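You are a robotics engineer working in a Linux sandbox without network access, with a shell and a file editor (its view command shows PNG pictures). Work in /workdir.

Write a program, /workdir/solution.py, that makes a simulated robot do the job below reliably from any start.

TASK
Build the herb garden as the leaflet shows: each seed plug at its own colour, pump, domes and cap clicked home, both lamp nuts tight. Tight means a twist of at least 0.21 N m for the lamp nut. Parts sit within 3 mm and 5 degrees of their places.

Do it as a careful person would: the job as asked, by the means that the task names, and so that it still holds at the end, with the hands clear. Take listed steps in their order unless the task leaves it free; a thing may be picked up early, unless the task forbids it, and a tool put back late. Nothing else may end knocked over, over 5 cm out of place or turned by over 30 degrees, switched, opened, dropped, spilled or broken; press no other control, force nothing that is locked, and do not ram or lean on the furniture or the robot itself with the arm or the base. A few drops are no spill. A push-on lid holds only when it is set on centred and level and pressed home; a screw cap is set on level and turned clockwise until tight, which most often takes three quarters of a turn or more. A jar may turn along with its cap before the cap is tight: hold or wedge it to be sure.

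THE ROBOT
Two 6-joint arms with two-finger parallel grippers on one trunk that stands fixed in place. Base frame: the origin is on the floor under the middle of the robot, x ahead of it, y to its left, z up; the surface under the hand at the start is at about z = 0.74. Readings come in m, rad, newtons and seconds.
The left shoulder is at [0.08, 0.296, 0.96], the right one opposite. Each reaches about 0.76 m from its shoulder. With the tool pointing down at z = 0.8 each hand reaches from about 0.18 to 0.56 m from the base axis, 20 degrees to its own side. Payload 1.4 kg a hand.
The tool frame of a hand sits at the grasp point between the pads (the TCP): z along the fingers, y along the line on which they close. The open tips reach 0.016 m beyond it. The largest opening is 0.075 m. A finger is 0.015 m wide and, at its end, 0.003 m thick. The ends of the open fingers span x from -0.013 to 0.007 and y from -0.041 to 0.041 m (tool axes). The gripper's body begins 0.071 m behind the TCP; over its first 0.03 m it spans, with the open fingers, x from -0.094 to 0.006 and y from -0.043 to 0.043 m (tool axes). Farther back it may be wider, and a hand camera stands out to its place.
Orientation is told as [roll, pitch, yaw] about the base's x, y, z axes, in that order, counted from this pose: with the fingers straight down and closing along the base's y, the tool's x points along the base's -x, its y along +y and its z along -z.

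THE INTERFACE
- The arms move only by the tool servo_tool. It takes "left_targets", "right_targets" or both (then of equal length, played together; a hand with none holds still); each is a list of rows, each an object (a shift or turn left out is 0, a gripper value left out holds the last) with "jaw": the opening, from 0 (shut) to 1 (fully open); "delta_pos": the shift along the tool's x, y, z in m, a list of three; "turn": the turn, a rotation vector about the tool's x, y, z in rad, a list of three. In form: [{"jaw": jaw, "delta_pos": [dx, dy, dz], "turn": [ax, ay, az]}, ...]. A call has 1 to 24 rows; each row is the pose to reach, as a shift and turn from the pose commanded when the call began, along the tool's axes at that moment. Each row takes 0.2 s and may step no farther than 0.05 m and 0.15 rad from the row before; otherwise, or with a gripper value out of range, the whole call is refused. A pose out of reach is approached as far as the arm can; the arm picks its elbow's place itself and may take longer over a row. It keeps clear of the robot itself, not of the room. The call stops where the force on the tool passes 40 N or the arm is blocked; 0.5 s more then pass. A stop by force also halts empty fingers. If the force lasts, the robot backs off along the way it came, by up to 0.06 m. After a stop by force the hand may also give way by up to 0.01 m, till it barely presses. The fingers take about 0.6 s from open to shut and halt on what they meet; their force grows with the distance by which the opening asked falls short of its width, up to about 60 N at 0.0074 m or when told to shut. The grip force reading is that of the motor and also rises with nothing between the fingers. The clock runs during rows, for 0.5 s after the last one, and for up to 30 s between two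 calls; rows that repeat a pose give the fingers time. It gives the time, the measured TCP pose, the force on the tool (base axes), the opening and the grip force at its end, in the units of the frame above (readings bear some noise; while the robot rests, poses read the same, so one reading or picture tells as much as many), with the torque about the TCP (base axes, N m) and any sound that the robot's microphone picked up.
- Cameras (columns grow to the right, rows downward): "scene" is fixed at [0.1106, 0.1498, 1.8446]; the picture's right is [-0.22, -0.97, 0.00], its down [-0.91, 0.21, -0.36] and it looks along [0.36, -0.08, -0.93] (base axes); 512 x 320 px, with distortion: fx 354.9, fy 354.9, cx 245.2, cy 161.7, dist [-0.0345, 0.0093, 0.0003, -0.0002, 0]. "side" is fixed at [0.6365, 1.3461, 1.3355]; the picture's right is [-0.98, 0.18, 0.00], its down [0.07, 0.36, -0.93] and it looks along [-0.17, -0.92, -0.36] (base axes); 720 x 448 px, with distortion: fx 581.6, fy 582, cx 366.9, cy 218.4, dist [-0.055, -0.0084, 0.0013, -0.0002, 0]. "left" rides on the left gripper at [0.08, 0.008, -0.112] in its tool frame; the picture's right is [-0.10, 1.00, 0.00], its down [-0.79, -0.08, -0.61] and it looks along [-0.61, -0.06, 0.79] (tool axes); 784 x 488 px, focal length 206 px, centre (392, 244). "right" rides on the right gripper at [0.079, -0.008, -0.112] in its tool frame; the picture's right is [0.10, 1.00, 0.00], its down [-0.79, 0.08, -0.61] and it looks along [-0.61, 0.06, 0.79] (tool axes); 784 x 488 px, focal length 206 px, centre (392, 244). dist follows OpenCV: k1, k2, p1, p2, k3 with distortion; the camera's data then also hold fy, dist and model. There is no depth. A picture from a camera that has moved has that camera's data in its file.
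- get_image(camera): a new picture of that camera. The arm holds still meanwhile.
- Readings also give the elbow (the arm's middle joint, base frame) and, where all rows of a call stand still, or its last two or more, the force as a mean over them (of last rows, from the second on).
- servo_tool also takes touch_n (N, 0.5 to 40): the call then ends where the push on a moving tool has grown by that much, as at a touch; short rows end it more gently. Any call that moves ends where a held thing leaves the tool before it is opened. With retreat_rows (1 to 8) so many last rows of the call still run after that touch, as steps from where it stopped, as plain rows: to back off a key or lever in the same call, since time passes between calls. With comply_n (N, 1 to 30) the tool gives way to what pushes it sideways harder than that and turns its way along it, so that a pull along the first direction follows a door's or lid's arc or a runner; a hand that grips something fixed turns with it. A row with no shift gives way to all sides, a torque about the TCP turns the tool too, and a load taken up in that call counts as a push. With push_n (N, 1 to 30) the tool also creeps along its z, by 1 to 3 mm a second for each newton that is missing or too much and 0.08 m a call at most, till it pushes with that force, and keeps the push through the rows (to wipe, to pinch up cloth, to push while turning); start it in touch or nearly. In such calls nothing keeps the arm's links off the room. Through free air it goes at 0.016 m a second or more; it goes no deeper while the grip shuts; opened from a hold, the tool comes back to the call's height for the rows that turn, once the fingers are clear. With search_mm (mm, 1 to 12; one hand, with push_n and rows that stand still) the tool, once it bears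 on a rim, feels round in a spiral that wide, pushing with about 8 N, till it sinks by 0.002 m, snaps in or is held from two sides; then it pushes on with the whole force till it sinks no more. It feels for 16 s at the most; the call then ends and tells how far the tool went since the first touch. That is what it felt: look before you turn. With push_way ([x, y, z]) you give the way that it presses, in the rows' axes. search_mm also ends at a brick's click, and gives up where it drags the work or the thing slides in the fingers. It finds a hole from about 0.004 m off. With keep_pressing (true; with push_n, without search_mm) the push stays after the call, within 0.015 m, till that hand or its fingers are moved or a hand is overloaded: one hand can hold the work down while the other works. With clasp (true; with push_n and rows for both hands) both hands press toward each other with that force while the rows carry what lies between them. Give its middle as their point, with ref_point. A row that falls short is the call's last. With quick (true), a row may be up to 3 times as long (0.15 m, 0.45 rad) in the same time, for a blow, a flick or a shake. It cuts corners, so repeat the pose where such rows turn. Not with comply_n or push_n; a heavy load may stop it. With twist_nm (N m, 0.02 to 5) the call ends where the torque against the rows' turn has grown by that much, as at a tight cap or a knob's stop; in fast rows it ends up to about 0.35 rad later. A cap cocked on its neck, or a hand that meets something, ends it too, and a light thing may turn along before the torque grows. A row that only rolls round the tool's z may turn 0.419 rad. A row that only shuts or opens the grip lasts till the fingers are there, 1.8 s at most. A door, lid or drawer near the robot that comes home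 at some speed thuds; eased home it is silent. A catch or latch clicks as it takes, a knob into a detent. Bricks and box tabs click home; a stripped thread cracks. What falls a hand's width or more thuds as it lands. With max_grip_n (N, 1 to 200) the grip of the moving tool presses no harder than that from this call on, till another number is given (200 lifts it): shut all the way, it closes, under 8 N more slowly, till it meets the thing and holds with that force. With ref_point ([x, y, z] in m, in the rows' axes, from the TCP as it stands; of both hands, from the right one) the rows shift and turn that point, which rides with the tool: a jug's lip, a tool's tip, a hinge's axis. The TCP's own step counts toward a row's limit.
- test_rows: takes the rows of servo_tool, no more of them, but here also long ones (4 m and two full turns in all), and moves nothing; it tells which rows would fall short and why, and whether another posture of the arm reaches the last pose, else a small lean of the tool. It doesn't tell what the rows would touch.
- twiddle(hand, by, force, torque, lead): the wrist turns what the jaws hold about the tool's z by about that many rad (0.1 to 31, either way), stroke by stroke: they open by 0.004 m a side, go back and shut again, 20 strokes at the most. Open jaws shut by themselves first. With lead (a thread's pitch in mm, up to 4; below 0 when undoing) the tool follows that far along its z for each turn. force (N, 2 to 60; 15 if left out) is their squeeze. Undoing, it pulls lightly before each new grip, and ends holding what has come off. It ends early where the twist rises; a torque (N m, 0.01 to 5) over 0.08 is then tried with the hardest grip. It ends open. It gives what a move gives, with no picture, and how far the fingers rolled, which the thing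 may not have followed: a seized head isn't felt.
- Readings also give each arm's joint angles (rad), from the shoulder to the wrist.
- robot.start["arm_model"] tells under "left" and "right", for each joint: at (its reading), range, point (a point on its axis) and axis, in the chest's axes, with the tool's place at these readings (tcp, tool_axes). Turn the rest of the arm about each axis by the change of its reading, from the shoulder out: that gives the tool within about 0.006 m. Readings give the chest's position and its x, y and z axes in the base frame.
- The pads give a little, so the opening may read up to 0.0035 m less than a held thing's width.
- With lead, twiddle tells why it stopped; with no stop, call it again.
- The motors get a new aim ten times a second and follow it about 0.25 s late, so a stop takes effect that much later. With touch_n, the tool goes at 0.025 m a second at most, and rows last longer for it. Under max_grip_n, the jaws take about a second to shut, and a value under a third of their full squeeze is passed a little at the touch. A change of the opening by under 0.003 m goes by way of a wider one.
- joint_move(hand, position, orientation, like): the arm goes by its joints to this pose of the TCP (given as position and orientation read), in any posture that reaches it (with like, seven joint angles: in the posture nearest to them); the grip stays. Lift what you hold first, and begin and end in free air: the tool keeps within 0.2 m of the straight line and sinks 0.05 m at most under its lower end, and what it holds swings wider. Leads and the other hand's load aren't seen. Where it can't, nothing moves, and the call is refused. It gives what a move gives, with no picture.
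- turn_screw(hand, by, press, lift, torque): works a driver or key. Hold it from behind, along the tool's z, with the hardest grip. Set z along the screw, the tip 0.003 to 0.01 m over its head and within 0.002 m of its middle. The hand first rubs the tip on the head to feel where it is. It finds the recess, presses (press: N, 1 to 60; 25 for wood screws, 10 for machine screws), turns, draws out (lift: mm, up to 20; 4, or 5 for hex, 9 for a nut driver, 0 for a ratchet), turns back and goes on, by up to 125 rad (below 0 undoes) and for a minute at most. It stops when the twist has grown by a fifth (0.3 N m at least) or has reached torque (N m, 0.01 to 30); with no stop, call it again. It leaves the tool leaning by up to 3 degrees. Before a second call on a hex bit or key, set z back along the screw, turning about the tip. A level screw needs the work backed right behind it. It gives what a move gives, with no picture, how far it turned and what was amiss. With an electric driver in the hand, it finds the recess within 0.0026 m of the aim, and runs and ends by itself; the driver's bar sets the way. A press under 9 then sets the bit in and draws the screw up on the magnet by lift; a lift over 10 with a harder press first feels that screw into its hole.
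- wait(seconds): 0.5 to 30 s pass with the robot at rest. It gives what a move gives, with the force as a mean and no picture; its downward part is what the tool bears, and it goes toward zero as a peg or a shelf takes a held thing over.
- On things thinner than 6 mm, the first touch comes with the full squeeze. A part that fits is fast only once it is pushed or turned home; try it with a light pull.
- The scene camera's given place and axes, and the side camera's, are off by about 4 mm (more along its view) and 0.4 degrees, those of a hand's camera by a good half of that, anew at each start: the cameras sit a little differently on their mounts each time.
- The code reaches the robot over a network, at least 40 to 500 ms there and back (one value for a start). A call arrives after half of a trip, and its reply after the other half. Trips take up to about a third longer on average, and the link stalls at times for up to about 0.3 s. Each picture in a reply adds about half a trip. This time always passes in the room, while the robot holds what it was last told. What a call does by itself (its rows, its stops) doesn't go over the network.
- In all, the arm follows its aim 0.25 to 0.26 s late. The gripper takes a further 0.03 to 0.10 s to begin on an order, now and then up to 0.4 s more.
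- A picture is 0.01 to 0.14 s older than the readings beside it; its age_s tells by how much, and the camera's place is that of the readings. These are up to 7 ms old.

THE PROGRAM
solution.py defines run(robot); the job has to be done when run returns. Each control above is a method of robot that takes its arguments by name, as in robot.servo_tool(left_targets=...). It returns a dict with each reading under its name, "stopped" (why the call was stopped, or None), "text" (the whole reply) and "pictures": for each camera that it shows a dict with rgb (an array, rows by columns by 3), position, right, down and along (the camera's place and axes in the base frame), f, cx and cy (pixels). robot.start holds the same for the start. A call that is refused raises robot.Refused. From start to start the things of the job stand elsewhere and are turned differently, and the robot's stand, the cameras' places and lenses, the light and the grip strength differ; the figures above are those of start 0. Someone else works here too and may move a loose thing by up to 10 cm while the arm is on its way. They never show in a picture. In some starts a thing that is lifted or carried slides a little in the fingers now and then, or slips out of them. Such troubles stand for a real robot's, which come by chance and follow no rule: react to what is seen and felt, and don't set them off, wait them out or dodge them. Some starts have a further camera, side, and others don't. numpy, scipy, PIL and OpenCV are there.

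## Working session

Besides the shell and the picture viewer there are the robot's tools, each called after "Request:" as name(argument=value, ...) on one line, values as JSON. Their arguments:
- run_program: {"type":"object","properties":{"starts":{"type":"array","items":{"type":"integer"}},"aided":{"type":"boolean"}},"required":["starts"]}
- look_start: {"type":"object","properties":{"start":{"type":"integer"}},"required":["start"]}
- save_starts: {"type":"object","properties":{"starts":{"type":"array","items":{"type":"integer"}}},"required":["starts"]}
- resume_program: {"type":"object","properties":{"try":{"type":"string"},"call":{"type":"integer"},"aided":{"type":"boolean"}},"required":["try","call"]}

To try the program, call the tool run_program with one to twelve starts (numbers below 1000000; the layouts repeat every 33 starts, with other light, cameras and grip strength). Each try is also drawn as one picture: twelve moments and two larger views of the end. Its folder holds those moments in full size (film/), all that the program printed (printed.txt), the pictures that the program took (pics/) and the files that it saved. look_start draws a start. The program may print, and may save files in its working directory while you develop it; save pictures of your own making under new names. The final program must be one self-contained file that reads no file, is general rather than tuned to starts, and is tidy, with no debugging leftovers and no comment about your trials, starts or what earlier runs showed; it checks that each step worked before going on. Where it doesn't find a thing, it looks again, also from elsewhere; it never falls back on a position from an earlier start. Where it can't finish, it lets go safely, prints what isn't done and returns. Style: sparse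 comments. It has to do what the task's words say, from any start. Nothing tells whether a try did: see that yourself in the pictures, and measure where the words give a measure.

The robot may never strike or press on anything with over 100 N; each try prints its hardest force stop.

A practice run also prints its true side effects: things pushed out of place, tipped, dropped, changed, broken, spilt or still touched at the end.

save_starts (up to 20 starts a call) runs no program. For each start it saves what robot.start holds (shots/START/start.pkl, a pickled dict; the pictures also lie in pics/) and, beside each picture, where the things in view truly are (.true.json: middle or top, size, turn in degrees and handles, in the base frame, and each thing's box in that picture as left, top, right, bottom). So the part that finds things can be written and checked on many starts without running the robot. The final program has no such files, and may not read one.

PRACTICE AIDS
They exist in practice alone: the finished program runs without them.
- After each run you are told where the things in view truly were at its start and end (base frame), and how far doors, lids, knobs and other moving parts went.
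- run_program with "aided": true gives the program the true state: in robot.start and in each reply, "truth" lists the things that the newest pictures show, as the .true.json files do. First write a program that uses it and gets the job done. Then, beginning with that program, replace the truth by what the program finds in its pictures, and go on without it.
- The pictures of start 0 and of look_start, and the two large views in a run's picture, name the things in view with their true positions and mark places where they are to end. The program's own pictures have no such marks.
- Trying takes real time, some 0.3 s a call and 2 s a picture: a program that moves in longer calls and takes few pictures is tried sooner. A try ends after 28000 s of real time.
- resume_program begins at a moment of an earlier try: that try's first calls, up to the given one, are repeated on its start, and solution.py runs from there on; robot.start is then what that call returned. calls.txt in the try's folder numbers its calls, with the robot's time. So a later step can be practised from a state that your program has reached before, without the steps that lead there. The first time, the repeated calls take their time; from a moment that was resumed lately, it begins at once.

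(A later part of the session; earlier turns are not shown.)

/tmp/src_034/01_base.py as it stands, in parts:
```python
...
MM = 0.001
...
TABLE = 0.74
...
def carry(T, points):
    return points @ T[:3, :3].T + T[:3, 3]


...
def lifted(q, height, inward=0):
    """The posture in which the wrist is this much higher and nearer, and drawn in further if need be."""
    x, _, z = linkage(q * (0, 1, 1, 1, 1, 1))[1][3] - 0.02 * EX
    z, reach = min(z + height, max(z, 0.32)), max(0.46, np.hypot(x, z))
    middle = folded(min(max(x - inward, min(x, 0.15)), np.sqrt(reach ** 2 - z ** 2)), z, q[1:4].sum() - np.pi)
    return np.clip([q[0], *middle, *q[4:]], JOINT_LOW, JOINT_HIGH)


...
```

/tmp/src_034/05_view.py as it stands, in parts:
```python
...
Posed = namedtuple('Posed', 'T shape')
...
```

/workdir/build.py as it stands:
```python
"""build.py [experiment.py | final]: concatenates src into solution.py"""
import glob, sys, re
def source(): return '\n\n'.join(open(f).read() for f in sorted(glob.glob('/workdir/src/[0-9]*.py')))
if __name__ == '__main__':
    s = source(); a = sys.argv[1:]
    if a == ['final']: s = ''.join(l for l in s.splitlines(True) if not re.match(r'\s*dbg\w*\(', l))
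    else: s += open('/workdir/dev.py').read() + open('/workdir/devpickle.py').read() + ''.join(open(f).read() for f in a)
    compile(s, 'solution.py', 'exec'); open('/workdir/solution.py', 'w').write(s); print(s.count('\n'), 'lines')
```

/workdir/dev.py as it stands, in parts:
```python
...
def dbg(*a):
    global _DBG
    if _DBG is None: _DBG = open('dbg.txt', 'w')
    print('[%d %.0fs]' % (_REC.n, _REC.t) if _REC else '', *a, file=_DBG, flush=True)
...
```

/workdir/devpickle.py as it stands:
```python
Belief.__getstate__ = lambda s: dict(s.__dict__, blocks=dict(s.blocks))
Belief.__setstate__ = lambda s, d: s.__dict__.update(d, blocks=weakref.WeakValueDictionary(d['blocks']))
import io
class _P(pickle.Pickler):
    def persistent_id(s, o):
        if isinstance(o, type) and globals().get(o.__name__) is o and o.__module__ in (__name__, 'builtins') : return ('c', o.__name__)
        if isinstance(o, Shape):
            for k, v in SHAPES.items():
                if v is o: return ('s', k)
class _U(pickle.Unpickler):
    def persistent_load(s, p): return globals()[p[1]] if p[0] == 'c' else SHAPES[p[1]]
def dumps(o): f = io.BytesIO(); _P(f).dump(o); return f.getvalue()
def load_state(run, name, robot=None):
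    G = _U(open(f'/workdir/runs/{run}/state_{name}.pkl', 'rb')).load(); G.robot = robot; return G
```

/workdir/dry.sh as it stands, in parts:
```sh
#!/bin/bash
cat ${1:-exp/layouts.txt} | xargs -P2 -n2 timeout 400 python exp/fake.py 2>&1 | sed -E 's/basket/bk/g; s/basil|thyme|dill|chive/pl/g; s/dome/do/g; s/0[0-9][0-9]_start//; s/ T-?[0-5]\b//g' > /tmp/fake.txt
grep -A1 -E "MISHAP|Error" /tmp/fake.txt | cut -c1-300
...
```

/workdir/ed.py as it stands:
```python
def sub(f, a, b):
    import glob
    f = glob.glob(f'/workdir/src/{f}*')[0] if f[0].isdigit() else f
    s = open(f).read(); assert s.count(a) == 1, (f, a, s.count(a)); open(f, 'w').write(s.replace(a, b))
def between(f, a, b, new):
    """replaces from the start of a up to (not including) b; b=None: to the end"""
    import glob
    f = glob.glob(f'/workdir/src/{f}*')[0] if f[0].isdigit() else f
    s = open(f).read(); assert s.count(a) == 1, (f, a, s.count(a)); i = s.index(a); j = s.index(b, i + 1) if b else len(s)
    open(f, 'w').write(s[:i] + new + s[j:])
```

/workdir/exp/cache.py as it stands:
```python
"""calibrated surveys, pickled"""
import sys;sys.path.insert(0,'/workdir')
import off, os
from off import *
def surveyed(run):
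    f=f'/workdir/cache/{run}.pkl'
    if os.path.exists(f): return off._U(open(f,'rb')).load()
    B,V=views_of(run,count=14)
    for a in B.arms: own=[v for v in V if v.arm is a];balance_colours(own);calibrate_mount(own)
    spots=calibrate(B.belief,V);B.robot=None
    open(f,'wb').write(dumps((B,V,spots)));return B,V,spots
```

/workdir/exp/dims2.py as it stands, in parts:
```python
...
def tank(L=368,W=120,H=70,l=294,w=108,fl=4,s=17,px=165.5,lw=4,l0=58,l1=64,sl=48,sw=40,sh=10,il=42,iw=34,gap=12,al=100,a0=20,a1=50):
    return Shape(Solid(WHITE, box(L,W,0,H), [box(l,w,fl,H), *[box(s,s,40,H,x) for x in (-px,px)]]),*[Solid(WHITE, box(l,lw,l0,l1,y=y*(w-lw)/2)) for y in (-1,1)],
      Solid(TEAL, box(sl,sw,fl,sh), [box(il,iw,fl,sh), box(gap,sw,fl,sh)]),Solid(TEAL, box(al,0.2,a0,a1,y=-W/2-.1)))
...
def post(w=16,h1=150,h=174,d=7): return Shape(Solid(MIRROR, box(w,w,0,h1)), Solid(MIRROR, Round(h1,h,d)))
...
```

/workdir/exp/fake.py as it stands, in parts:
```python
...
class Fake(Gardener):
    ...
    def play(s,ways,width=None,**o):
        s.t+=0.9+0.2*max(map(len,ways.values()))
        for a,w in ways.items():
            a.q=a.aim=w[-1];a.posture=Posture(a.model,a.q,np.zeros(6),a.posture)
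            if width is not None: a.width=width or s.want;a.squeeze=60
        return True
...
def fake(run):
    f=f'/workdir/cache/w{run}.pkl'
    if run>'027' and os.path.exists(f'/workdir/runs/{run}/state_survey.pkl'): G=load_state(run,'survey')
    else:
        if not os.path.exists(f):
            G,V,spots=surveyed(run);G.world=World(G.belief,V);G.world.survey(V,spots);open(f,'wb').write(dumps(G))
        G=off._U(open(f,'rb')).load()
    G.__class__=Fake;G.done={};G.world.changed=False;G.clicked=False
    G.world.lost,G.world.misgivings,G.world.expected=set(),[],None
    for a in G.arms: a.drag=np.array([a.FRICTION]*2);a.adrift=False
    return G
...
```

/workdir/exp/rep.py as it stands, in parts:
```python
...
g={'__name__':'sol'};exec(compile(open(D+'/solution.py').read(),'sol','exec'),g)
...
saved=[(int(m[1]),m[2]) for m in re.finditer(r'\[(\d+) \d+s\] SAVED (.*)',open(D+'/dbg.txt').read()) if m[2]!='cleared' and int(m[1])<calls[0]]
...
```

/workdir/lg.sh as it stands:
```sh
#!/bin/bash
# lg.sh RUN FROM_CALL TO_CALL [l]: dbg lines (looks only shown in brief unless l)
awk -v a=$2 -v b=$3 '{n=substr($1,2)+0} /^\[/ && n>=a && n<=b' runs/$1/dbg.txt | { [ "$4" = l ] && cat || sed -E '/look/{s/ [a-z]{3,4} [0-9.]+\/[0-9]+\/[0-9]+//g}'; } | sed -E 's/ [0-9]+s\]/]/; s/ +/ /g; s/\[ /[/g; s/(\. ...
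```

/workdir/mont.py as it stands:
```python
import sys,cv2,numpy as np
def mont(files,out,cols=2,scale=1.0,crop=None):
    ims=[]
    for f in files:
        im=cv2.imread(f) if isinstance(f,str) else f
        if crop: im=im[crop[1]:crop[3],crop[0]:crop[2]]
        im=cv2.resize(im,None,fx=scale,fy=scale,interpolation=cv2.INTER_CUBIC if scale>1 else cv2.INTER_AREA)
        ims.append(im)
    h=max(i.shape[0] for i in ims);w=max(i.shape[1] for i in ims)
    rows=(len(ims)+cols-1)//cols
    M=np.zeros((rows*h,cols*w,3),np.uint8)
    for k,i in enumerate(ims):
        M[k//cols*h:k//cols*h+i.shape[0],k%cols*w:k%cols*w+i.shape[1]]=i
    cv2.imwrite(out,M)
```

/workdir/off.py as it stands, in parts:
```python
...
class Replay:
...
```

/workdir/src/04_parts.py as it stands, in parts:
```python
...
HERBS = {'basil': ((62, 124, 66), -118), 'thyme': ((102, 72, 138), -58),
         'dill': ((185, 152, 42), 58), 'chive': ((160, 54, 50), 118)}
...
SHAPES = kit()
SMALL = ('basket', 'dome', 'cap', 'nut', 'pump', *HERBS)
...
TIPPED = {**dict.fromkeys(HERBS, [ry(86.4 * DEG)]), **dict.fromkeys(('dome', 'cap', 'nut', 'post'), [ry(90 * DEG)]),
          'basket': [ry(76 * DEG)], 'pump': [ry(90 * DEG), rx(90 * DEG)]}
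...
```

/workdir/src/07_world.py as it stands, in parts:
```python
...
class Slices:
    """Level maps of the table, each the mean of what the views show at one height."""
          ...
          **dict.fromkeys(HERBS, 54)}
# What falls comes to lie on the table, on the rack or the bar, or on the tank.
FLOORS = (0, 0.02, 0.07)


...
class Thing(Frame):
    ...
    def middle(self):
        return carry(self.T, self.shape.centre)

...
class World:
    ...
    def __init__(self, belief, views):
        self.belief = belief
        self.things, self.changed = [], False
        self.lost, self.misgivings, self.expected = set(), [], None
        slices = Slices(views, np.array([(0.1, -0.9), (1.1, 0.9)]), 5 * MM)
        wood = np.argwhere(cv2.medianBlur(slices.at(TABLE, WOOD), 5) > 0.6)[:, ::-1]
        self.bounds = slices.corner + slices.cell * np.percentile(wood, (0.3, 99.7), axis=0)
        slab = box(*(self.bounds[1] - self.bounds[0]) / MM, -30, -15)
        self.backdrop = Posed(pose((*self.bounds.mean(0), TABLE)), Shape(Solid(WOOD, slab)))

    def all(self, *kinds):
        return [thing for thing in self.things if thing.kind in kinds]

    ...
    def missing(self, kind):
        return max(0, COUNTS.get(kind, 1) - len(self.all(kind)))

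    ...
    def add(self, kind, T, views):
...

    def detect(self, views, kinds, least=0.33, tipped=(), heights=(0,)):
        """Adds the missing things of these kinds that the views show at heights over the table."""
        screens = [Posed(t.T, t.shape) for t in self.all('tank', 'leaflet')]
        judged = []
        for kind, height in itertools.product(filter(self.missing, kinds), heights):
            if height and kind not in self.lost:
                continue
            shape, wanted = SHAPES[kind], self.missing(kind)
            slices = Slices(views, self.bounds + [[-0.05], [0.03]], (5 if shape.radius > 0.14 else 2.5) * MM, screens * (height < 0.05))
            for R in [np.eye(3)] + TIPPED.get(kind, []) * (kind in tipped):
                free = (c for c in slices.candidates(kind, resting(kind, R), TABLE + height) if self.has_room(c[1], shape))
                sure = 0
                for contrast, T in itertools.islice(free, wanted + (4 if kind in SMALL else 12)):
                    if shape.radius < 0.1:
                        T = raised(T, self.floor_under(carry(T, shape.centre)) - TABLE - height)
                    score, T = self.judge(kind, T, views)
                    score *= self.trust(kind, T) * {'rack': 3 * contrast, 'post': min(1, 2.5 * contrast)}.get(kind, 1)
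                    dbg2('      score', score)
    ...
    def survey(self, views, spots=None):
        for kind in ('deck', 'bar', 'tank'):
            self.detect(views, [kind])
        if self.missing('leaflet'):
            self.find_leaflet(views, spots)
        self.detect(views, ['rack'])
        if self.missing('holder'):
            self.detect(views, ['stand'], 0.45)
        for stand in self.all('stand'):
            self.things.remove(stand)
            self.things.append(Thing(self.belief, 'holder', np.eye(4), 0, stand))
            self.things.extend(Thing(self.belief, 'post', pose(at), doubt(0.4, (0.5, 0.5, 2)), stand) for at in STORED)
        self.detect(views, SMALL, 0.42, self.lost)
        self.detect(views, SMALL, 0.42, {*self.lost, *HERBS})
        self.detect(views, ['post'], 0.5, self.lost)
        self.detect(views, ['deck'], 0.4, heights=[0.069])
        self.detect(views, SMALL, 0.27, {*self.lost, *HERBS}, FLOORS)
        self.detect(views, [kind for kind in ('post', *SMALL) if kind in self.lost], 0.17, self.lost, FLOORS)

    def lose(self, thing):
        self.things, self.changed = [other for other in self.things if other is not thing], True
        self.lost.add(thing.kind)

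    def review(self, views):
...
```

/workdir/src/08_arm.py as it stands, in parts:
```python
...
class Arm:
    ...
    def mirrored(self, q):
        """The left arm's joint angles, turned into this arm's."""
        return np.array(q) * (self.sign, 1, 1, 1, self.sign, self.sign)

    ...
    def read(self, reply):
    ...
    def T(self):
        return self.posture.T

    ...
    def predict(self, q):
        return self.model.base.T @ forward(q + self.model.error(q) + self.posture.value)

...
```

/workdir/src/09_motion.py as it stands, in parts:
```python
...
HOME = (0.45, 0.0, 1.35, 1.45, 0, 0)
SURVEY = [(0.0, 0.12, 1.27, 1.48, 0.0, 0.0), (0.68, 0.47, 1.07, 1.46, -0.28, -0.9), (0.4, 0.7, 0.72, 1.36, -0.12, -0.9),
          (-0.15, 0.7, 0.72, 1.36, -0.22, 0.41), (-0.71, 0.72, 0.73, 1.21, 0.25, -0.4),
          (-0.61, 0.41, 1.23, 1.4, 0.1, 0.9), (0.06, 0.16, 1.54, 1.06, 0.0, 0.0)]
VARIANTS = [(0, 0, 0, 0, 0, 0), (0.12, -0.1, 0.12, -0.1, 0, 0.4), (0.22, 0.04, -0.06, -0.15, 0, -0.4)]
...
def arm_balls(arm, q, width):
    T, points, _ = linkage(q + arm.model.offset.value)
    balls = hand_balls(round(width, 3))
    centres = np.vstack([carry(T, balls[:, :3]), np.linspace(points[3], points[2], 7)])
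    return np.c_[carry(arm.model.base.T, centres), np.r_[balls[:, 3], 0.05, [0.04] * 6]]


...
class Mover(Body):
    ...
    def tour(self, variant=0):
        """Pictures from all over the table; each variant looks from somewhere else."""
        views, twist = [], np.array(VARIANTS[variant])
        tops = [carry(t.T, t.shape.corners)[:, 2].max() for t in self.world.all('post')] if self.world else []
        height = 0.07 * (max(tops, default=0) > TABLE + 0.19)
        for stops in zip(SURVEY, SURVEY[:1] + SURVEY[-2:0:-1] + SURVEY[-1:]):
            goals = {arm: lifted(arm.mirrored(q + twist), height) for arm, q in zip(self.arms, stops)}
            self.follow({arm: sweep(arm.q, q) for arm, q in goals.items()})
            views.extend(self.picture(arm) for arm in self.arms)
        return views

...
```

```bash
cd /workdir && cat exp/rep.py exp/rv.py; sed -n 1,87p src/07_world.py
```

```text
"""rep.py RUN CALL...: replays the run's own program and saves (G, views[, thing]) before the review/reconsider at these calls -> cache/r_RUN_CALL.pkl"""
import sys,os,re,glob,pickle,cv2
run=sys.argv[1];calls=sorted(map(int,sys.argv[2:]));D=f'/workdir/runs/{run}'
g={'__name__':'sol'};exec(compile(open(D+'/solution.py').read(),'sol','exec'),g)
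for k in [k for k in g if k.startswith('dbg')]: g[k]=lambda *a:None
src=open('/workdir/off.py').read();exec(src[src.index('def readlog'):src.index('def views_of')])
saved=[(int(m[1]),m[2]) for m in re.finditer(r'\[(\d+) \d+s\] SAVED (.*)',open(D+'/dbg.txt').read()) if m[2]!='cleared' and int(m[1])<calls[0]]
R=Replay(run);R.n,name=saved[-1];G=g['load_state'](run,name,R)
def hook(f):
    def h(s,*a):
        if R.n in calls:
            G.robot=None;open(f'/workdir/cache/r_{run}_{R.n}.pkl','wb').write(g['dumps']((G,*a)));G.robot=R;print('saved',run,R.n)
        if R.n>=calls[-1]: sys.exit()
        return f(s,*a)
    return h
W=g['World'];W.review=hook(W.review);W.reconsider=hook(W.reconsider)
G.build()
"""rv.py RUN_CALL[:x,y,z] ...: reruns a saved review; with a point, crops of it from the best views -> v/a.png"""
import sys;sys.path[:0]=['/workdir','/workdir/exp']
import off
from off import *
def load(name): return off._U(open(f'/workdir/cache/r_{name}.pkl','rb')).load()
if __name__=='__main__':
  ims=[]
  for a in [a for a in sys.argv[1:] if a[0]!='-']:
    a=a.split(':');G,views=load(a[0]);print('==',a[0],len(views))
    if '-v' in sys.argv: off.dbg2=print
    t=time.process_time()
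    if '-n' not in sys.argv: G.world.review(views);print('cpu %.1f'%(time.process_time()-t))
    if len(a)>1:
        p=np.array(eval(a[1]));r=float(a[2]) if len(a)>2 else 0.06
        def px(v): return v.pixels(carry(inv(v.T),p))
        for v in sorted([v for v in views if v.contains(px(v)) and not v.hidden[int(px(v)[1]),int(px(v)[0])]],key=lambda v:norm(v.T[:3,3]-p))[:4]:
            c=px(v);s=r*206/carry(inv(v.T),p)[2];ims.append(overlay(v,[],160/s,(*(c-s),*(c+s))))
  if ims: mont(ims,'/workdir/v/a.png',4)
# ---------------------------------------------------------------- finding things

def tint(rgb):
    total = rgb[..., 0] + rgb[..., 1] + rgb[..., 2] + 20
    return np.log(total), (rgb[..., 0] - rgb[..., 1]) / total, (rgb[..., 1] - rgb[..., 2]) / total


def resemblance(rgb, colour):
    """1 where the colours agree and about 0 for the table's wood."""
    seen, wanted, wood = tint(rgb), tint(np.float32(colour)), tint(np.float32(WOOD))
    hue = (seen[1] - wanted[1]) ** 2 + (seen[2] - wanted[2]) ** 2
    gap = (wood[1] - wanted[1]) ** 2 + (wood[2] - wanted[2]) ** 2
    return np.exp(-hue / np.maximum(0.32 * gap, 0.006) - (seen[0] - wanted[0]) ** 2 / 0.32)


def hollows(view):
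    light = tint(np.float32(view.rgb))[0]
    return np.clip(4 * (cv2.blur(light, (31, 31)) - light), 0, 1)


def streaks(view):
    wood = cv2.GaussianBlur(resemblance(view.rgb * view.arm.balance, WOOD), (0, 0), 1)
    return cv2.morphologyEx(wood, cv2.MORPH_BLACKHAT, np.ones((19, 19), np.uint8))


def glints(view):
    blue = cv2.GaussianBlur(np.log(np.float32(view.rgb[..., 2]) + 20), (0, 0), 1)
    return np.clip(2 * cv2.morphologyEx(blue, cv2.MORPH_TOPHAT, np.ones((13, 13), np.uint8)), 0, 1)


class Slices:
    """Level maps of the table, each the mean of what the views show at one height."""

    def __init__(self, views, bounds, cell, screens=()):
        self.views, self.corner, self.cell, self.screens = views, bounds[0], cell, screens
        self.size = tuple(int(n) for n in (bounds[1] - bounds[0]) / cell)

    def at(self, height, cue):
        total, count = np.zeros((2, *self.size[::-1]), np.float32)
        for view in self.views:
            C, eye = inv(view.T) @ pose((*self.corner, height)), view.T[:3, 3]
            H = view.lens @ (C[:3, (0, 1, 3)] * (self.cell, self.cell, 1))
            warp = functools.partial(cv2.warpPerspective, M=H, dsize=self.size,
                                     flags=cv2.INTER_LINEAR | cv2.WARP_INVERSE_MAP)
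            seen = warp(np.uint8(~view.hidden))
            seen &= np.add.outer(H[2, 1] * np.arange(self.size[1]), H[2, 0] * np.arange(self.size[0])) > -H[2, 2]
            for T, shape in self.screens:
                corners = carry(T, shape.corners)
                if height + 5 * MM < corners[:, 2].max() < eye[2] - 0.02:
                    stretch = (eye[2] - height) / (eye[2] - np.maximum(corners[:, 2:], height))
                    shadow = (eye[:2] + (corners[:, :2] - eye[:2]) * stretch - self.corner) / self.cell
                    cv2.fillConvexPoly(seen, cv2.convexHull(np.int32(shadow.round())), 0)
            total += seen * (warp(cue(view)) if callable(cue) else resemblance(warp(view.rgb) * view.arm.balance, cue))
            count += seen
        return total / (count + 1)

    def candidates(self, kind, rest, floor):
        """How much a part's marks stand out and at which pose, the likeliest first."""
        shape = SHAPES[kind]
        if kind == 'rack':
            marks = [(0.019, hollows, [Solid(WOOD, pocket) for pocket in shape.solids[0].pockets])]
        elif kind == 'tank':
            marks = [(0.069, WHITE, [Solid(WHITE, shape.solids[0].body)])]
        elif kind == 'stand':
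            marks = [(level, glints, shape.solids) for level in (0.157, 0.172)]
        elif kind == 'post':
            marks = [(0.011, streaks, shape.solids) if tilt_of(rest) > 1 else (0.16, glints, shape.solids)]
        else:
            level = LEVELS[kind] * MM if tilt_of(rest) < 0.1 else carry(rest, shape.centre)[2]
            marks = [(level, colour, [s for s in shape.solids if s.colour == colour])
                     for colour in dict.fromkeys(s.colour for s in shape.solids)]
        period = SYMMETRY.get(kind, 1) if abs(rest[2, 2]) > 0.99 else 360
        yaws = np.arange(0, period * DEG, 2 * self.cell / shape.radius)
        half = int((shape.radius + 0.015) / self.cell)
        y, x = np.mgrid[-half:half + 1, -half:half + 1] * self.cell
        scores = np.zeros((len(yaws), *self.size[::-1]), np.float32)
        for level, cue, solids in marks:
            points = carry(inv(rest), np.c_[x.ravel(), y.ravel(), np.full(x.size, level)])
            inside = Shape(*solids).distance(points).reshape(x.shape) < 0
            if inside.any():
                gap = self.cell * (cv2.distanceTransform(np.uint8(~inside), cv2.DIST_L2, 5) - 0.5)
                around = (gap > 3 * MM) & (gap < 14 * MM)
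                picture = self.at(floor + level, cue)
                kernel = np.float32(inside / inside.sum() - around / around.sum())
                for score, yaw in zip(scores, yaws):
                    turned = cv2.warpAffine(kernel, cv2.getRotationMatrix2D((half, half), -yaw / DEG, 1), kernel.shape)
                    score += cv2.filter2D(picture, -1, turned)
```

```bash
cd /workdir && python - <<'EOF'
from ed import *
sub('exp/rep.py', "g={'__name__':'sol'};exec(", "os.chdir(D);g={'__name__':'sol'};exec(")
sub('exp/rep.py', "R=Replay(run);R.n,name=saved[-1];G=g['load_state'](run,name,R)", """class Rp(Replay):
    t=property(lambda s:next(s.L[k][2]['time_s'] for k in range(s.n,-1,-1) if 'time_s' in s.L[k][2]))
R=Rp(run);g['_REC']=R
if 'Dropper' in g: G=g['Dropper'](R)
else: R.n,name=saved[-1];G=g['load_state'](run,name,R)""")
sub('exp/rep.py', "G.robot=None;open", "c=G.__class__;G.__class__=g['Gardener'];G.robot=None;open")
sub('exp/rep.py', "G.robot=R;print", "G.robot=R;G.__class__=c;print")
EOF
(timeout 280 python exp/rep.py 041_start264 145; timeout 280 python exp/rep.py 041_start267 188) & (timeout 280 python exp/rep.py 041_start273 195; timeout 280 python exp/rep.py 041_start279 147); wait; timeout 200 python exp/rv.py -n 041_start264_145:0.456,0.172,0.766:0.09 041_start267_188:0.401,-0.002,0.772:0.09 041_start273_195:0.402,0.057,0.772:0.09 041_start279_147:0.477,0.156,0.766:0.09
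```

```text
Traceback (most recent call last):
  File "sol", line 2511, in deliver
  File "sol", line 2051, in set_down
  File "sol", line 2008, in lower
  File "sol", line 2001, in landed_early
sol.Mishap: the cap met something on its way down

During handling of the above exception, another exception occurred:

Traceback (most recent call last):
  File "/workdir/exp/rep.py", line 21, in <module>
    G.build()
    ~~~~~~~^^
  File "sol", line 2606, in build
  File "sol", line 2317, in draw_tank
  File "sol", line 2525, in park
  File "sol", line 2514, in deliver
  File "sol", line 2728, in play
  File "sol", line 1426, in play
  File "<string>", line 15, in call
AssertionError: (70, 'get_image', 'servo_tool')
Traceback (most recent call last):
  File "sol", line 2511, in deliver
  File "sol", line 2051, in set_down
  File "sol", line 2008, in lower
  File "sol", line 2001, in landed_early
sol.Mishap: the pump met something on its way down

During handling of the above exception, another exception occurred:

Traceback (most recent call last):
  File "/workdir/exp/rep.py", line 21, in <module>
    G.build()
    ~~~~~~~^^
  File "sol", line 2606, in build
  File "sol", line 2317, in draw_tank
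  File "sol", line 2525, in park
  File "sol", line 2514, in deliver
  File "sol", line 2728, in play
  File "sol", line 1426, in play
  File "<string>", line 15, in call
AssertionError: (99, 'get_image', 'servo_tool')
Traceback (most recent call last):
  File "/workdir/exp/rep.py", line 21, in <module>
    G.build()
    ~~~~~~~^^
  File "sol", line 2606, in build
  File "sol", line 2317, in draw_tank
  File "sol", line 2524, in park
  File "sol", line 1973, in pick
  File "sol", line 1606, in rise
  File "sol", line 1580, in follow
  File "sol", line 2728, in play
  File "sol", line 1426, in play
  File "<string>", line 15, in call
AssertionError: (45, 'get_image', 'servo_tool')
Traceback (most recent call last):
  File "/workdir/exp/rep.py", line 21, in <module>
    G.build()
    ~~~~~~~^^
  File "sol", line 2606, in build
  File "sol", line 2317, in draw_tank
  File "sol", line 2524, in park
  File "sol", line 1968, in pick
  File "sol", line 2711, in grasp
  File "sol", line 1941, in grasp
  File "sol", line 1652, in look
  File "sol", line 1641, in glance
  File "sol", line 1458, in picture
  File "<string>", line 15, in call
AssertionError: (111, 'servo_tool', 'get_image')
Traceback (most recent call last):
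  File "/workdir/exp/rv.py", line 9, in <module>
    a=a.split(':');G,views=load(a[0]);print('==',a[0],len(views))
                           ~~~~^^^^^^
  File "/workdir/exp/rv.py", line 5, in load
    def load(name): return off._U(open(f'/workdir/cache/r_{name}.pkl','rb')).load()
                                  ~~~~^^^^^^^^^^^^^^^^^^^^^^^^^^^^^^^^^^^^^
FileNotFoundError: [Errno 2] No such file or directory: '/workdir/cache/r_041_start264_145.pkl'
```

View /workdir/v/a.png

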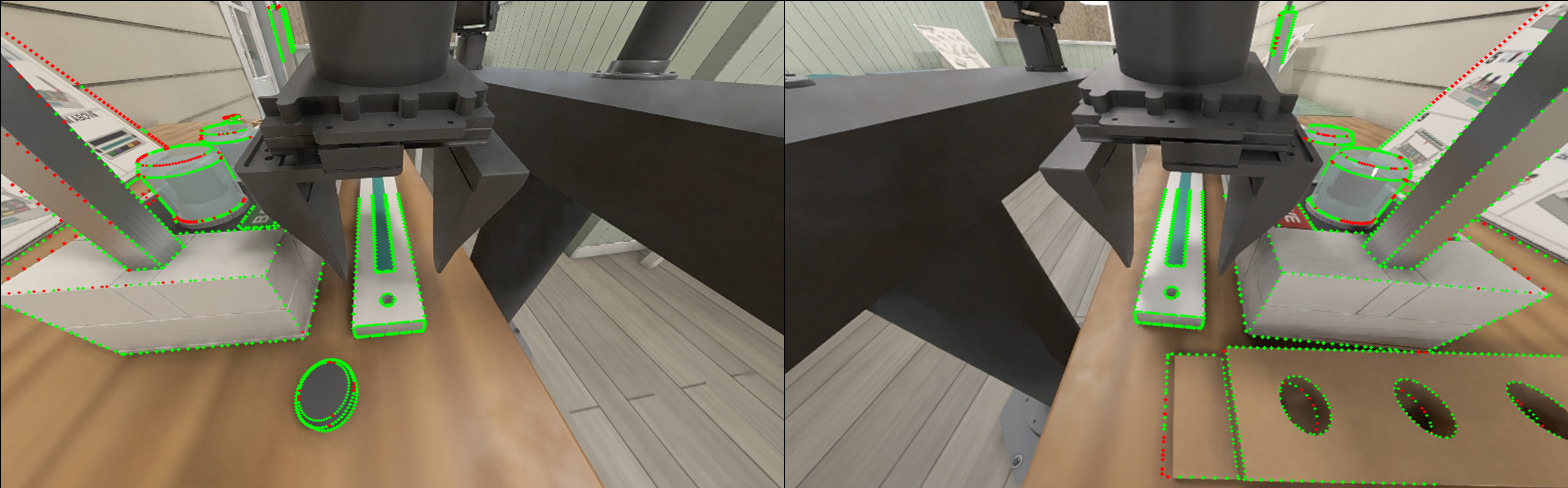

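```bash
cd /workdir && df -h . | tail -1 && python - <<'EOF'
from ed import *
sub('exp/rep.py', """if 'Dropper' in g: G=g['Dropper'](R)
else: R.n,name=saved[-1];G=g['load_state'](run,name,R)""", """R.n,name=saved[-1];G=g['load_state'](run,name,R)
if 'Dropper' in g:
    drops={int(m[1]):m[2] for m in re.finditer(r'\\[(\\d+) \\d+s\\] DROPPED \\w+ (\\w+)',open(D+'/dbg.txt').read())};play=g['Gardener'].play
    def p(s,ways,width=None,**o):
        if R.n+1 not in drops: return play(s,ways,width,**o)
        arm=getattr(s,drops[R.n+1]);k=len(R.L[R.n+1][1][arm.side+'_targets']);play(s,{a:w[:k] for a,w in ways.items()})
        play(s,{arm:[arm.aim]*2},arm.width+0.012)
        if arm.held.kind=='bar': play(s,{arm:[arm.aim]*3})
        play(s,{arm:[arm.aim]*8},0);return False
    g['Dropper'].play=p""")
EOF
(timeout 280 python exp/rep.py 041_start264 145; timeout 280 python exp/rep.py 041_start267 188) 2>&1 | tail -3 & (timeout 280 python exp/rep.py 041_start273 195; timeout 280 python exp/rep.py 041_start279 147) 2>&1 | tail -3; wait; timeout 200 python exp/rv.py -n 041_start264_145:0.456,0.172,0.766:0.09 041_start267_188:0.401,-0.002,0.772:0.09 041_start279_147:0.477,0.156,0.766:0.09 2>&1 | tail -3
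```

```text
/dev/vda        252G   17G   65G  20% /
saved 041_start273 195
saved 041_start279 147
saved 041_start264 145
saved 041_start267 188
== 041_start264_145 14
== 041_start267_188 14
== 041_start279_147 14
```

View /workdir/v/a.png

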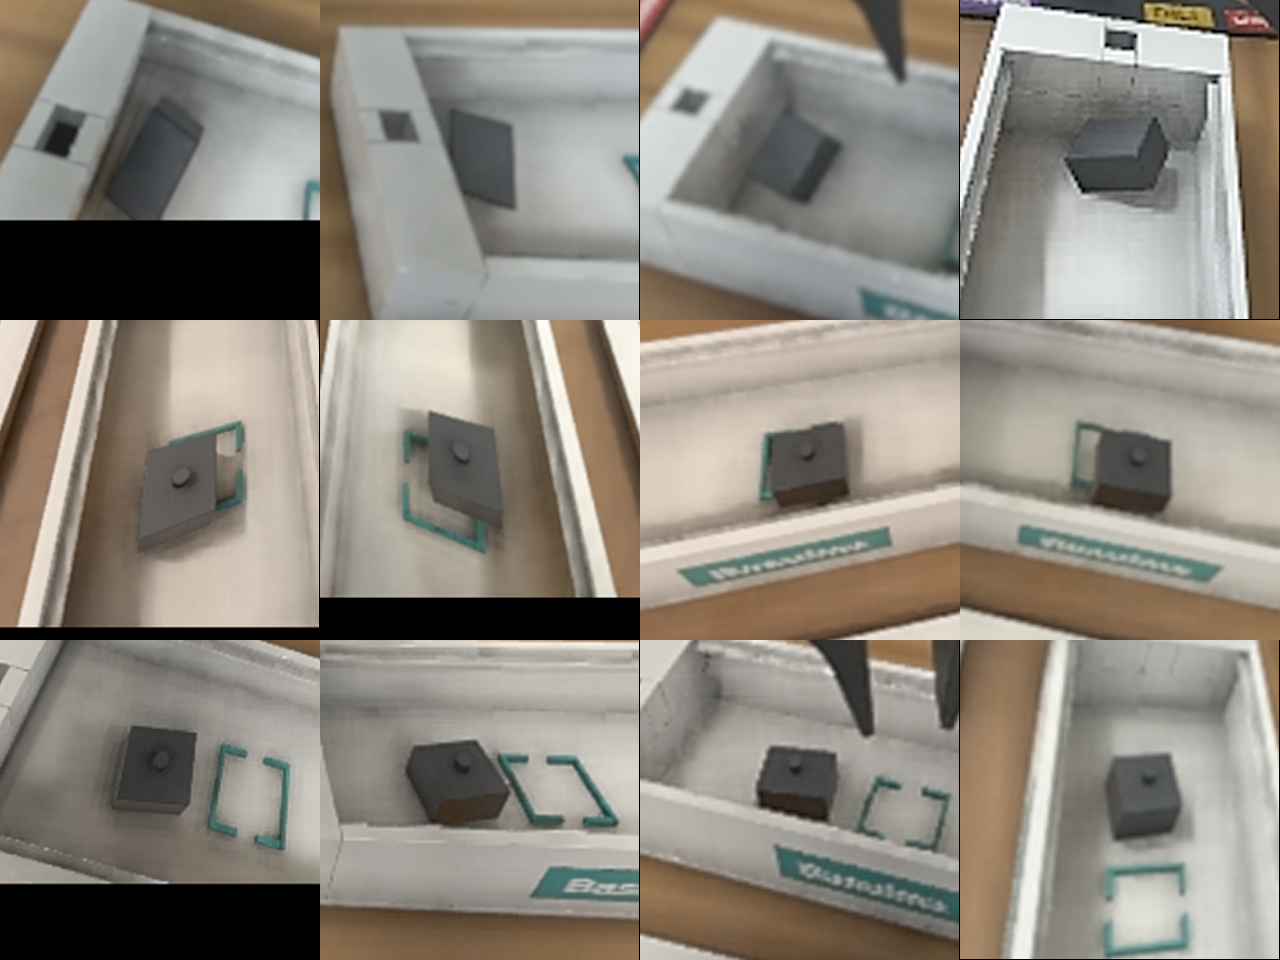

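```bash
cd /workdir && timeout 200 python exp/rv.py -v 041_start264_145 041_start267_188 2>&1 | grep -E "==|^pump|found" | awk '{printf "%s; ", $0} END{print ""}' | sed -E 's/(\.[0-9][0-9][0-9])[0-9]+/\1/g; s/pump//g; s/ +/ /g' | cut -c1-2500; sed -n 40,104p src/04_parts.py
```

```text
== 041_start264_145 14; [ 0.422 -0.365 ] 0.289; [0.52 0.367] 0.258; [0.467 0.367] 0.233; [0.412 0.362] 0.218; [0.462 0.345 ] 0.218; [0.517 0.347] 0.199; [ 0.43 -0.367] 0.400; [0.52 0.365] 0.297; [0.33 0.455] 0.290; [0.47 0.375] 0.247; [0.467 0.352] 0.238; [0.352 0.347] 0.231; [0.522 0.385 ] 0.227; [ 0.43 -0.37] 0.452; [0.33 0.46] 0.362; [0.527 0.365 ] 0.308; [0.47 0.345] 0.270; [0.46 0.327] 0.266; [0.472 0.385 ] 0.261; [0.517 0.382] 0.257; [ 0.422 -0.365 ] 0.289; [0.52 0.367] 0.258; [0.467 0.367] 0.233; [0.412 0.362] 0.218; [0.462 0.345 ] 0.218; [0.517 0.347] 0.199; [ 0.43 -0.367] 0.400; [0.52 0.365] 0.297; [0.33 0.455] 0.290; [0.47 0.375] 0.247; [0.467 0.352] 0.238; [0.352 0.347] 0.231; [0.522 0.385 ] 0.227; [ 0.43 -0.37] 0.452; [0.33 0.46] 0.362; [0.527 0.365 ] 0.308; [0.47 0.345] 0.270; [0.46 0.327] 0.266; [0.472 0.385 ] 0.261; [0.517 0.382] 0.257; [ 0.422 -0.365 ] 0.289; [0.52 0.367] 0.258; [0.467 0.367] 0.233; [0.412 0.362] 0.218; [0.462 0.345 ] 0.218; [0.517 0.347] 0.199; [ 0.43 -0.367] 0.400; [0.52 0.365] 0.297; [0.33 0.455] 0.290; [0.47 0.375] 0.247; [0.467 0.352] 0.238; [0.352 0.347] 0.231; [0.522 0.385 ] 0.227; [ 0.43 -0.37] 0.452; [0.33 0.46] 0.362; [0.527 0.365 ] 0.308; [0.47 0.345] 0.270; [0.46 0.327] 0.266; [0.472 0.385 ] 0.261; [0.517 0.382] 0.257; [ 0.89 -0.172] 0.179; [ 0.23 -0.075] 0.168; [ 0.892 -0.192] 0.165; [ 0.232 -0.095 ] 0.164; [ 0.465 -0.145] 0.158; [ 0.23 -0.052] 0.147; [ 0.89 -0.212] 0.145; [ 0.465 -0.14 ] 0.190; [ 0.235 -0.09 ] 0.184; [ 0.897 -0.17 ] 0.177; [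 0.225 -0.072] 0.166; [ 0.895 -0.192] 0.165; [ 0.227 -0.11 ] 0.165; [0.787 0.21 ] 0.160; [ 0.412 -0.14 ] 0.155; [ 0.46 -0.145] 0.209; [ 0.235 -0.087] 0.194; [ 0.42 -0.145] 0.188; [ 0.897 -0.17 ] 0.183; [ 0.225 -0.105] 0.180; [0.41 0.352] 0.176; [ 0.237 -0.405 ] 0.167; [ 0.235 -0.425] 0.133; [0.23 0.002] 0.130; [ 0.232 -0.1 ] 0.126; [0.23 0.272] 0.126; [ 0.242 -0.4 ] 0.169; [0.23 0.002] 0.144; [ 0.232 -0.417] 0.135; [ 0.24 -0.127] 0.127; [ 0.24 -0.247] 0.126; [ 0.242 -0.397] 0.169; [0.23 0.01] 0.141; [ 0.232 -0.415 ] 0.139; [ 0.23 -0.13] 0.135; [ 0.237 -0.107] 0.132; [ 0.422 -0.365 ] 0.289; [0.52 0.367] 0.258; [0.467 0.367] 0.233; [0.412 0.362] 0.218; [0.462 0.345 ] 0.218; [0.517 0.347] 0.199; [ 0.43 -0.367] 0.400; [0.52 0.365] 0.297; [0.33 0.455] 0.290; [0.47 0.375] 0.247; [0.467 0.352] 0.238; [0.352 0.347] 0.231; [0.522 0.385 ] 0.227; [ 0.43 -0.37] 0.452; [0.33 0.46] 0.362; [0.527 0.365 ] 0.308; [0.47 0.345] 0.270; [0.46 0.327] 0.266; [0.472 0.385 ] 0.261; [0.517 0.382] 0.
def kit():
    bore, filler, ends = Round(30, 48.9, 27), Round(0, 22.8, 20.4), (-POST_X, POST_X)
    shapes = {
        'tank': Shape(Solid(WHITE, box(368, 119.8, 0, 69.4), [box(294, 107.6, 62, 69.4), box(294, 98, 7, 62)]
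                            + [box(17, 17, 40, 69.4, x) for x in ends]),
                      Solid(TEAL, box(46, 38, 7, 13), [box(41.6, 33.6, 7, 13), box(13, 38, 7, 13)]),
                      Solid(TEAL, box(100, 0.2, 20.8, 51, y=-60))),
        'deck': Shape(Solid(DARK, box(291.6, 106, 0, 4.5), [Round(0, 4.5, 31, x=x) for _, x in HERBS.values()]
                            + [filler]),
                      Solid(DARK, Round(4.5, 22.8, 26.6), [filler]),
                      *[Solid(colour, box(48.4, 21.6, 4.5, 4.8, x, -37.4)) for colour, x in HERBS.values()]),
        'basket': Shape(*[Solid(WHITE, Round(*ring), [bore]) for ring in (
            (0, 35.8, 24.5, 30.4), (35.8, 38.8, 42.25), (38.8, 47, 33), (47, 48.9, 33, 31.7))], smooth=True),
        'dome': Shape(Solid(GLASS, Round(0, 28.6, 39.8)), Solid(GLASS, Round(28.6, 33.6, 39.8, 33.8))),
        'cap': Shape(Solid(TEAL, Round(0, 17.9, 35.4)), Solid(TEAL, Round(17.9, 20.8, 35.4, 31.5))),
        'nut': Shape(Solid(DARK, Round(0, 11.4, 30.6)), Solid(DARK, Round(11.4, 15.1, 30.6, 26))),
        'pump': Shape(Solid(DARK, box(39.7, 31.7, 0, 27.6)), Solid(DARK, Round(27.6, 35.5, 7.2))),
        'bar': Shape(Solid(WHITE, box(368, 48, 0, 15.7), [Round(0, 15.7, 10, x=x) for x in ends]),
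                     Solid(TEAL, box(279.4, 15.6, 15.7, 15.9))),
        'post': Shape(Solid(MIRROR, box(15.8, 15.8, 0, 149.7)), Solid(MIRROR, Round(149.7, 174.5, 7.4))),
        'rack': Shape(Solid(WOOD, box(251, 52, 6, 19.5), [Round(6, 19.5, 23.4, x=x) for x in (-90, -30, 30, 90)]),
                      Solid(WOOD, box(320, 52, 0, 6))),
        'holder': Shape(Solid(WOOD, box(150, 50, 0, 8)),
                        *[Solid(WOOD, box(30, 30, 8, 29, x), [box(18.4, 18.4, 8, 29, x)]) for x in (-42, 42)]),
        'leaflet': Shape(Solid(WHITE, Polytope([(x + d, y, z) for x, z in ((0, 0), (150, 260))
                                                for d in (0, 3) for y in (-210, 210)]))),
    }
    shapes['stand'] = Shape(*shapes['holder'].solids, *[Solid(MIRROR, body) for x in (-42, 42) for body in (
        box(15.8, 15.8, 8, 157.7, x), Round(157.7, 182.5, 7.4, x=x))])
    for herb, (colour, _) in HERBS.items():
        shapes[herb] = Shape(Solid(SOIL, Round(0, 41.3, 18.7, 24)), Solid(colour, Round(41.3, 59, 24)))
    return shapes


SHAPES = kit()
SMALL = ('basket', 'dome', 'cap', 'nut', 'pump', *HERBS)
KINDS = ('tank', 'deck', 'bar', 'post', 'rack', *SMALL)
COUNTS = {'basket': 4, 'dome': 4, 'post': 2, 'nut': 2}
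WEIGHTS = {'deck': 1.7, 'pump': 0.6, 'post': 1.0, 'bar': 1.2}
# The turn about its own z after which a part looks the same; round parts are not listed.
SYMMETRY = {'tank': 360, 'deck': 360, 'leaflet': 360, 'bar': 180, 'pump': 180, 'rack': 180, 'holder': 180,
            'stand': 180, 'post': 90}
# The turns from upright in which a part comes to rest once it has tipped over.
TIPPED = {**dict.fromkeys(HERBS, [ry(86.4 * DEG)]), **dict.fromkeys(('dome', 'cap', 'nut', 'post'), [ry(90 * DEG)]),
          'basket': [ry(76 * DEG)], 'pump': [ry(90 * DEG), rx(90 * DEG)]}


def rests(kind):
    return [np.eye(3), *TIPPED.get(kind, []), rx(np.pi)]


def resting(kind, R):
    """A part's pose on the plane z = 0, turned by R, with its middle over the origin."""
    shape = SHAPES[kind]
    return pose((*-(R @ shape.centre)[:2], -(shape.corners @ R[2]).min()), R)


def levelled(kind, T):
    """The nearest pose in which a part lies still on a level floor."""
    ups = [R[2] for R in rests(kind)]
    if kind not in SYMMETRY:
        ups = [np.r_[unit(T[2, :2]) * norm(up[:2]), up[2]] for up in ups]
    up = max(ups, key=lambda up: up @ T[2, :3])
    middle = pose(carry(T, SHAPES[kind].centre))
    return middle @ pose(R=rot(cross(T[:3, :3] @ up, EZ))) @ inv(middle) @ T
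```

```bash
cd /workdir && cat > t_.py <<'EOF'
from off import *
G=load_state('041_start289','deck')
for v in range(3):
  for h in (0,0.07,0.1):
    for arm in G.arms[:1]:
        print(v,h,[(arm_balls(arm,lifted(arm.mirrored(np.array(q)+VARIANTS[v]),h),0.07)@(0,0,1,-1)).min().round(3).item() for q in SURVEY])
print([G.left.predict(np.array(q))[:3,3].round(2).tolist() for q in SURVEY], G.left.predict(np.array(HOME))[:3,3])
EOF
timeout 100 python t_.py; sed -n 150,174p src/01_base.py; ./lg.sh 041_start271 476 640 | grep -v "look\|tight route\|TOUR" | cut -c1-130 | head -50
```

```text
def inverse(T):
    """Joint angles for a tool pose from the shoulder, or None if it is too far."""
    w = T[:3, 3] - T[:3, :3] @ TCP
    azimuth = np.arctan2(w[1], w[0])
    M = rz(-azimuth) @ T[:3, :3] @ DOWN
    pitch = np.arctan2(M[0, 2], M[2, 2])
    middle = folded(np.hypot(w[0], w[1]) - 0.02 + WRIST * np.sin(pitch), w[2] + WRIST * np.cos(pitch), pitch)
    return middle and np.array([azimuth, *middle, -np.arcsin(M[1, 2]), np.arctan2(M[1, 0], M[1, 1])])


def lifted(q, height, inward=0):
    """The posture in which the wrist is this much higher and nearer, and drawn in further if need be."""
    x, _, z = linkage(q * (0, 1, 1, 1, 1, 1))[1][3] - 0.02 * EX
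    z, reach = min(z + height, max(z, 0.32)), max(0.46, np.hypot(x, z))
    middle = folded(min(max(x - inward, min(x, 0.15)), np.sqrt(reach ** 2 - z ** 2)), z, q[1:4].sum() - np.pi)
    return np.clip([q[0], *middle, *q[4:]], JOINT_LOW, JOINT_HIGH)


def joint_margin(q):
    """The room that the joints have left; the last of the elbow's stretch counts for little."""
    if q is None:
        return -1.0
    return min((q - JOINT_LOW).min(), (JOINT_HIGH - q).min(), max(q[2] - 0.63, (q[2] - JOINT_LOW[2]) / 20))
[476] approach [0.90 -0.61 -1.52] [2.40 1.16 1.36]
[477] gripped bar [-0.10, 0.09] spare 14
[484] DROPPED bar right [0.39 -0.14 0.98]
[490] MISHAP lamp bar a move was stopped
[515] found bar [0.35 0.05 0.74 ] 0.78 1
[515] end holds [30, -20]
[515] tilt 0.0 [array([0.16, -0. ]), array([-0.17, 0. ])]
[518] approach [0.40 -3.20 -0.56] [3.38 1.66 2.10]
[519] approach [0.52 -1.75 -1.34] [2.02 2.90 2.69]
[520] approach [0.22 -1.44 -1.44] [2.13 2.66 2.56]
[521] approach [0.22 -1.44 -1.44] [2.74 1.43 2.76]
[522] approach [0.24 -1.44 -1.41] [2.34 2.54 3.48]
[524] approach [0.85 -1.53 -0.63] [1.96 -0.76 -19.44]
[525] approach [0.79 -1.53 -0.60] [1.31 -0.34 -19.03]
[526] >> stopped in row 2 (right hand): the force on the tool passed its limit at 40 N (the readings are from after the stop); the
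[527] resynced left None
[528] resynced right None
[531] gripped bar [-0.10, -47.80] spare 14
[532] MISHAP lamp bar the fingers did not close on the bar
[556] end holds [50, 40]
[556] tilt 0.0 [array([0.16, -0. ]), array([-0.16, 0. ])]
[560] approach [-1.04 -0.35 -0.22] [-0.74 1.17 1.05]
[561] approach [-0.41 -1.77 0.26] [-0.55 1.02 -22.27]
[562] approach [-0.84 -1.62 0.38] [-0.90 0.82 -21.52]
[563] >> stopped in row 2 (right hand): the force on the tool passed its limit at 40 N (the readings are from after the stop); the
[564] resynced left None
[565] resynced right None
[568] gripped bar [0.0, -48.0] spare 14
[569] MISHAP lamp bar the fingers did not close on the bar
[594] end holds [30, 40]
[594] tilt 0.0 [array([0.16, -0. ]), array([-0.16, 0. ])]
[598] approach [1.07 -0.74 1.28] [1.32 2.67 0.03]
[599] approach [1.01 -0.90 1.29] [0.31 1.66 -0.17]
[600] approach [0.49 0.42 0.23] [7.20 -0.90 -12.78]
[601] approach [0.87 0.13 0.48] [6.53 -1.37 -12.46]
[605] gripped bar [-0.50, -48.0] spare 14
[606] MISHAP lamp bar the fingers did not close on the bar
[631] sought bar 0.55 0.98 [4.48 -7.88 -0.06 0.16 0.00 3.86]
[631] end holds [30, -20]
[631] tilt 0.0 [array([0.16, -0. ]), array([-0.17, 0. ])]
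[634] approach [0.65 -2.56 0.16] [9.49 2.04 -22.30]
[635] approach [0.75 -2.54 0.21] [8.98 2.30 -21.94]
[636] approach [-0.12 -0.97 0.94] [10.23 2.19 -48.76]
[637] >> stopped in row 5 (right hand): the force on the tool passed its limit at 42 N (the readings are from after the stop); the
[638] resynced left None
[639] resynced right None
[639] MISHAP lamp bar a move was stoppedTraceback (most recent call last):
  File "/workdir/t_.py", line 2, in <module>
    G=load_state('041_start289','deck')
  File "<string>", line 14, in load_state
  File "<string>", line 11, in persistent_load
KeyError: 'Dropper'
```

```bash
cd /workdir && grep -n "persistent_load" -B8 -A6 off.py build.py *.py | grep -v "^solution" | head -50
```

```text
devpickle.py-3-import io
devpickle.py-4-class _P(pickle.Pickler):
devpickle.py-5-    def persistent_id(s, o):
devpickle.py-6-        if isinstance(o, type) and globals().get(o.__name__) is o and o.__module__ in (__name__, 'builtins') : return ('c', o.__name__)
devpickle.py-7-        if isinstance(o, Shape):
devpickle.py-8-            for k, v in SHAPES.items():
devpickle.py-9-                if v is o: return ('s', k)
devpickle.py-10-class _U(pickle.Unpickler):
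devpickle.py:11:    def persistent_load(s, p): return globals()[p[1]] if p[0] == 'c' else SHAPES[p[1]]
devpickle.py-12-def dumps(o): f = io.BytesIO(); _P(f).dump(o); return f.getvalue()
devpickle.py-13-def load_state(run, name, robot=None):
devpickle.py-14-    G = _U(open(f'/workdir/runs/{run}/state_{name}.pkl', 'rb')).load(); G.robot = robot; return G
--
```

```bash
cd /workdir && sed -i "s/return globals()\[p\[1\]\] if p\[0\] == 'c'/return globals().get(p[1], Gardener) if p[0] == 'c'/" devpickle.py && timeout 100 python t_.py
```

```text
0 0 [1.065, 0.999, 0.998, 1.0, 0.991, 0.985, 0.991]
0 0.07 [1.065, 1.016, 1.02, 1.022, 1.023, 1.02, 1.022]
0 0.1 [1.065, 1.016, 1.02, 1.022, 1.023, 1.02, 1.022]
1 0 [1.061, 1.004, 1.014, 1.019, 1.009, 0.987, 0.989]
1 0.07 [1.061, 1.015, 1.025, 1.03, 1.03, 1.018, 1.022]
1 0.1 [1.061, 1.015, 1.025, 1.03, 1.03, 1.018, 1.022]
2 0 [1.071, 1.0, 1.004, 1.005, 1.006, 0.984, 1.0]
2 0.07 [1.071, 1.018, 1.029, 1.029, 1.041, 1.019, 1.029]
2 0.1 [1.071, 1.018, 1.029, 1.029, 1.041, 1.019, 1.029]
[[0.36, 0.3, 1.08], [0.37, 0.53, 1.02], [0.5, 0.5, 1.01], [0.51, 0.18, 1.02], [0.47, 0.03, 1.01], [0.35, 0.08, 1.0], [0.42, 0.32, 1.01]] [0.3142 0.4195 1.0931]
```

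```bash
cd /workdir && cat > e_.py <<'EOF'
from ed import *
sub('07', "self.lost, self.misgivings, self.expected = set(), [], None", "self.lost, self.misgivings, self.expected = {}, [], None")
sub('07', "        self.lost.add(thing.kind)\n", "        self.lost[thing.kind] = thing.middle[:2]\n")
between('07', "    def detect(self", "            for R in [np.eye(3)] + TIPPED.get(kind, []) * (kind in tipped):", '''    def detect(self, views, kinds, least=0.33, tipped=(), heights=(0,)):
        """Adds the missing things of these kinds that the views show at heights over the table."""
        screens = [Posed(t.T, t.shape) for t in self.all('tank', 'leaflet')]
        judged, table = [], self.bounds + [[-0.05], [0.03]]
        for kind, height in itertools.product(filter(self.missing, kinds), heights):
            shape, wanted = SHAPES[kind], self.missing(kind)
            bounds = np.clip(self.lost[kind] + [[-BOUNCE], [BOUNCE]], *table) if heights is FLOORS else table
            slices = Slices(views, bounds, (5 if shape.radius > 0.14 else 2.5) * MM, screens * (height == 0))
''')
sub('07', """        self.detect(views, SMALL, 0.27, {*self.lost, *HERBS}, FLOORS)
        self.detect(views, [kind for kind in ('post', *SMALL) if kind in self.lost], 0.17, self.lost, FLOORS)
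""", """        self.detect(views, [kind for kind in ('post', *SMALL) if kind in self.lost], 0.17, self.lost, FLOORS)
        self.detect(views, SMALL, 0.27, {*self.lost, *HERBS})
""")
sub('07', """# What falls comes to lie on the table, on the rack or the bar, or on the tank.
FLOORS = (0, 0.02, 0.07)
""", """# What falls comes to lie nearby: on the table, in the tank or on a low thing, or on top of the tank.
FLOORS = (0, 0.015, 0.07)
BOUNCE = 0.3
""")
sub('09', """        tops = [carry(t.T, t.shape.corners)[:, 2].max() for t in self.world.all('post')] if self.world else []
        height = 0.07 * (max(tops, default=0) > TABLE + 0.19)
""", """        low_posts = sum(post.T[2, 3] < TABLE + 0.015 for post in self.world.all('post')) if self.world else 2
        height = 0.07 * (low_posts < 2)
""")
sub('exp/fake.py', "G.world.lost,G.world.misgivings,G.world.expected=set(),[],None", "G.world.lost,G.world.misgivings,G.world.expected={},[],None")
sub('exp/rv.py', "    if '-v' in sys.argv", "    if isinstance(G.world.lost,set): G.world.lost={k:np.array(eval(a[1]))[:2]+0.05 for k in G.world.lost}\n    if '-v' in sys.argv")
EOF
python e_.py; timeout 200 python exp/rv.py 041_start264_145:0.456,0.172,0.766:0.09 041_start267_188:0.401,-0.002,0.772:0.09 041_start279_147:0.477,0.156,0.766:0.09 041_start273_195:0.402,0.057,0.772; ls cache | grep "^r_"
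```

```text
== 041_start264_145 14
in its seat? 0.01010303324868006
found pump [0.4589 0.1746 0.7491] 0.34 0
cpu 9.2
== 041_start267_188 14
in its seat? 0.18558947015033936
found pump [0.409  0.0072 0.7659] 0.34 90
cpu 8.5
== 041_start279_147 14
in its seat? 0.028423079946769698
found pump [0.4903 0.1605 0.7478] 0.59 1
cpu 8.8
== 041_start273_195 14
    sought bar 0.55 0.90 [-1.4232 -0.4844 -0.6411  0.7901  0.0999  0.18  ]
in its seat? 0.2642692734651544
found pump [0.403  0.0573 0.7537] 0.55 0
cpu 8.8
r_034_start264_220.pkl
r_034_start264_71.pkl
r_034_start264_786.pkl
r_034_start271_409.pkl
r_034_start278_551.pkl
r_034_start281_672.pkl
r_035_start307_544.pkl
r_041_start264_145.pkl
r_041_start267_188.pkl
r_041_start273_195.pkl
r_041_start279_147.pkl
```

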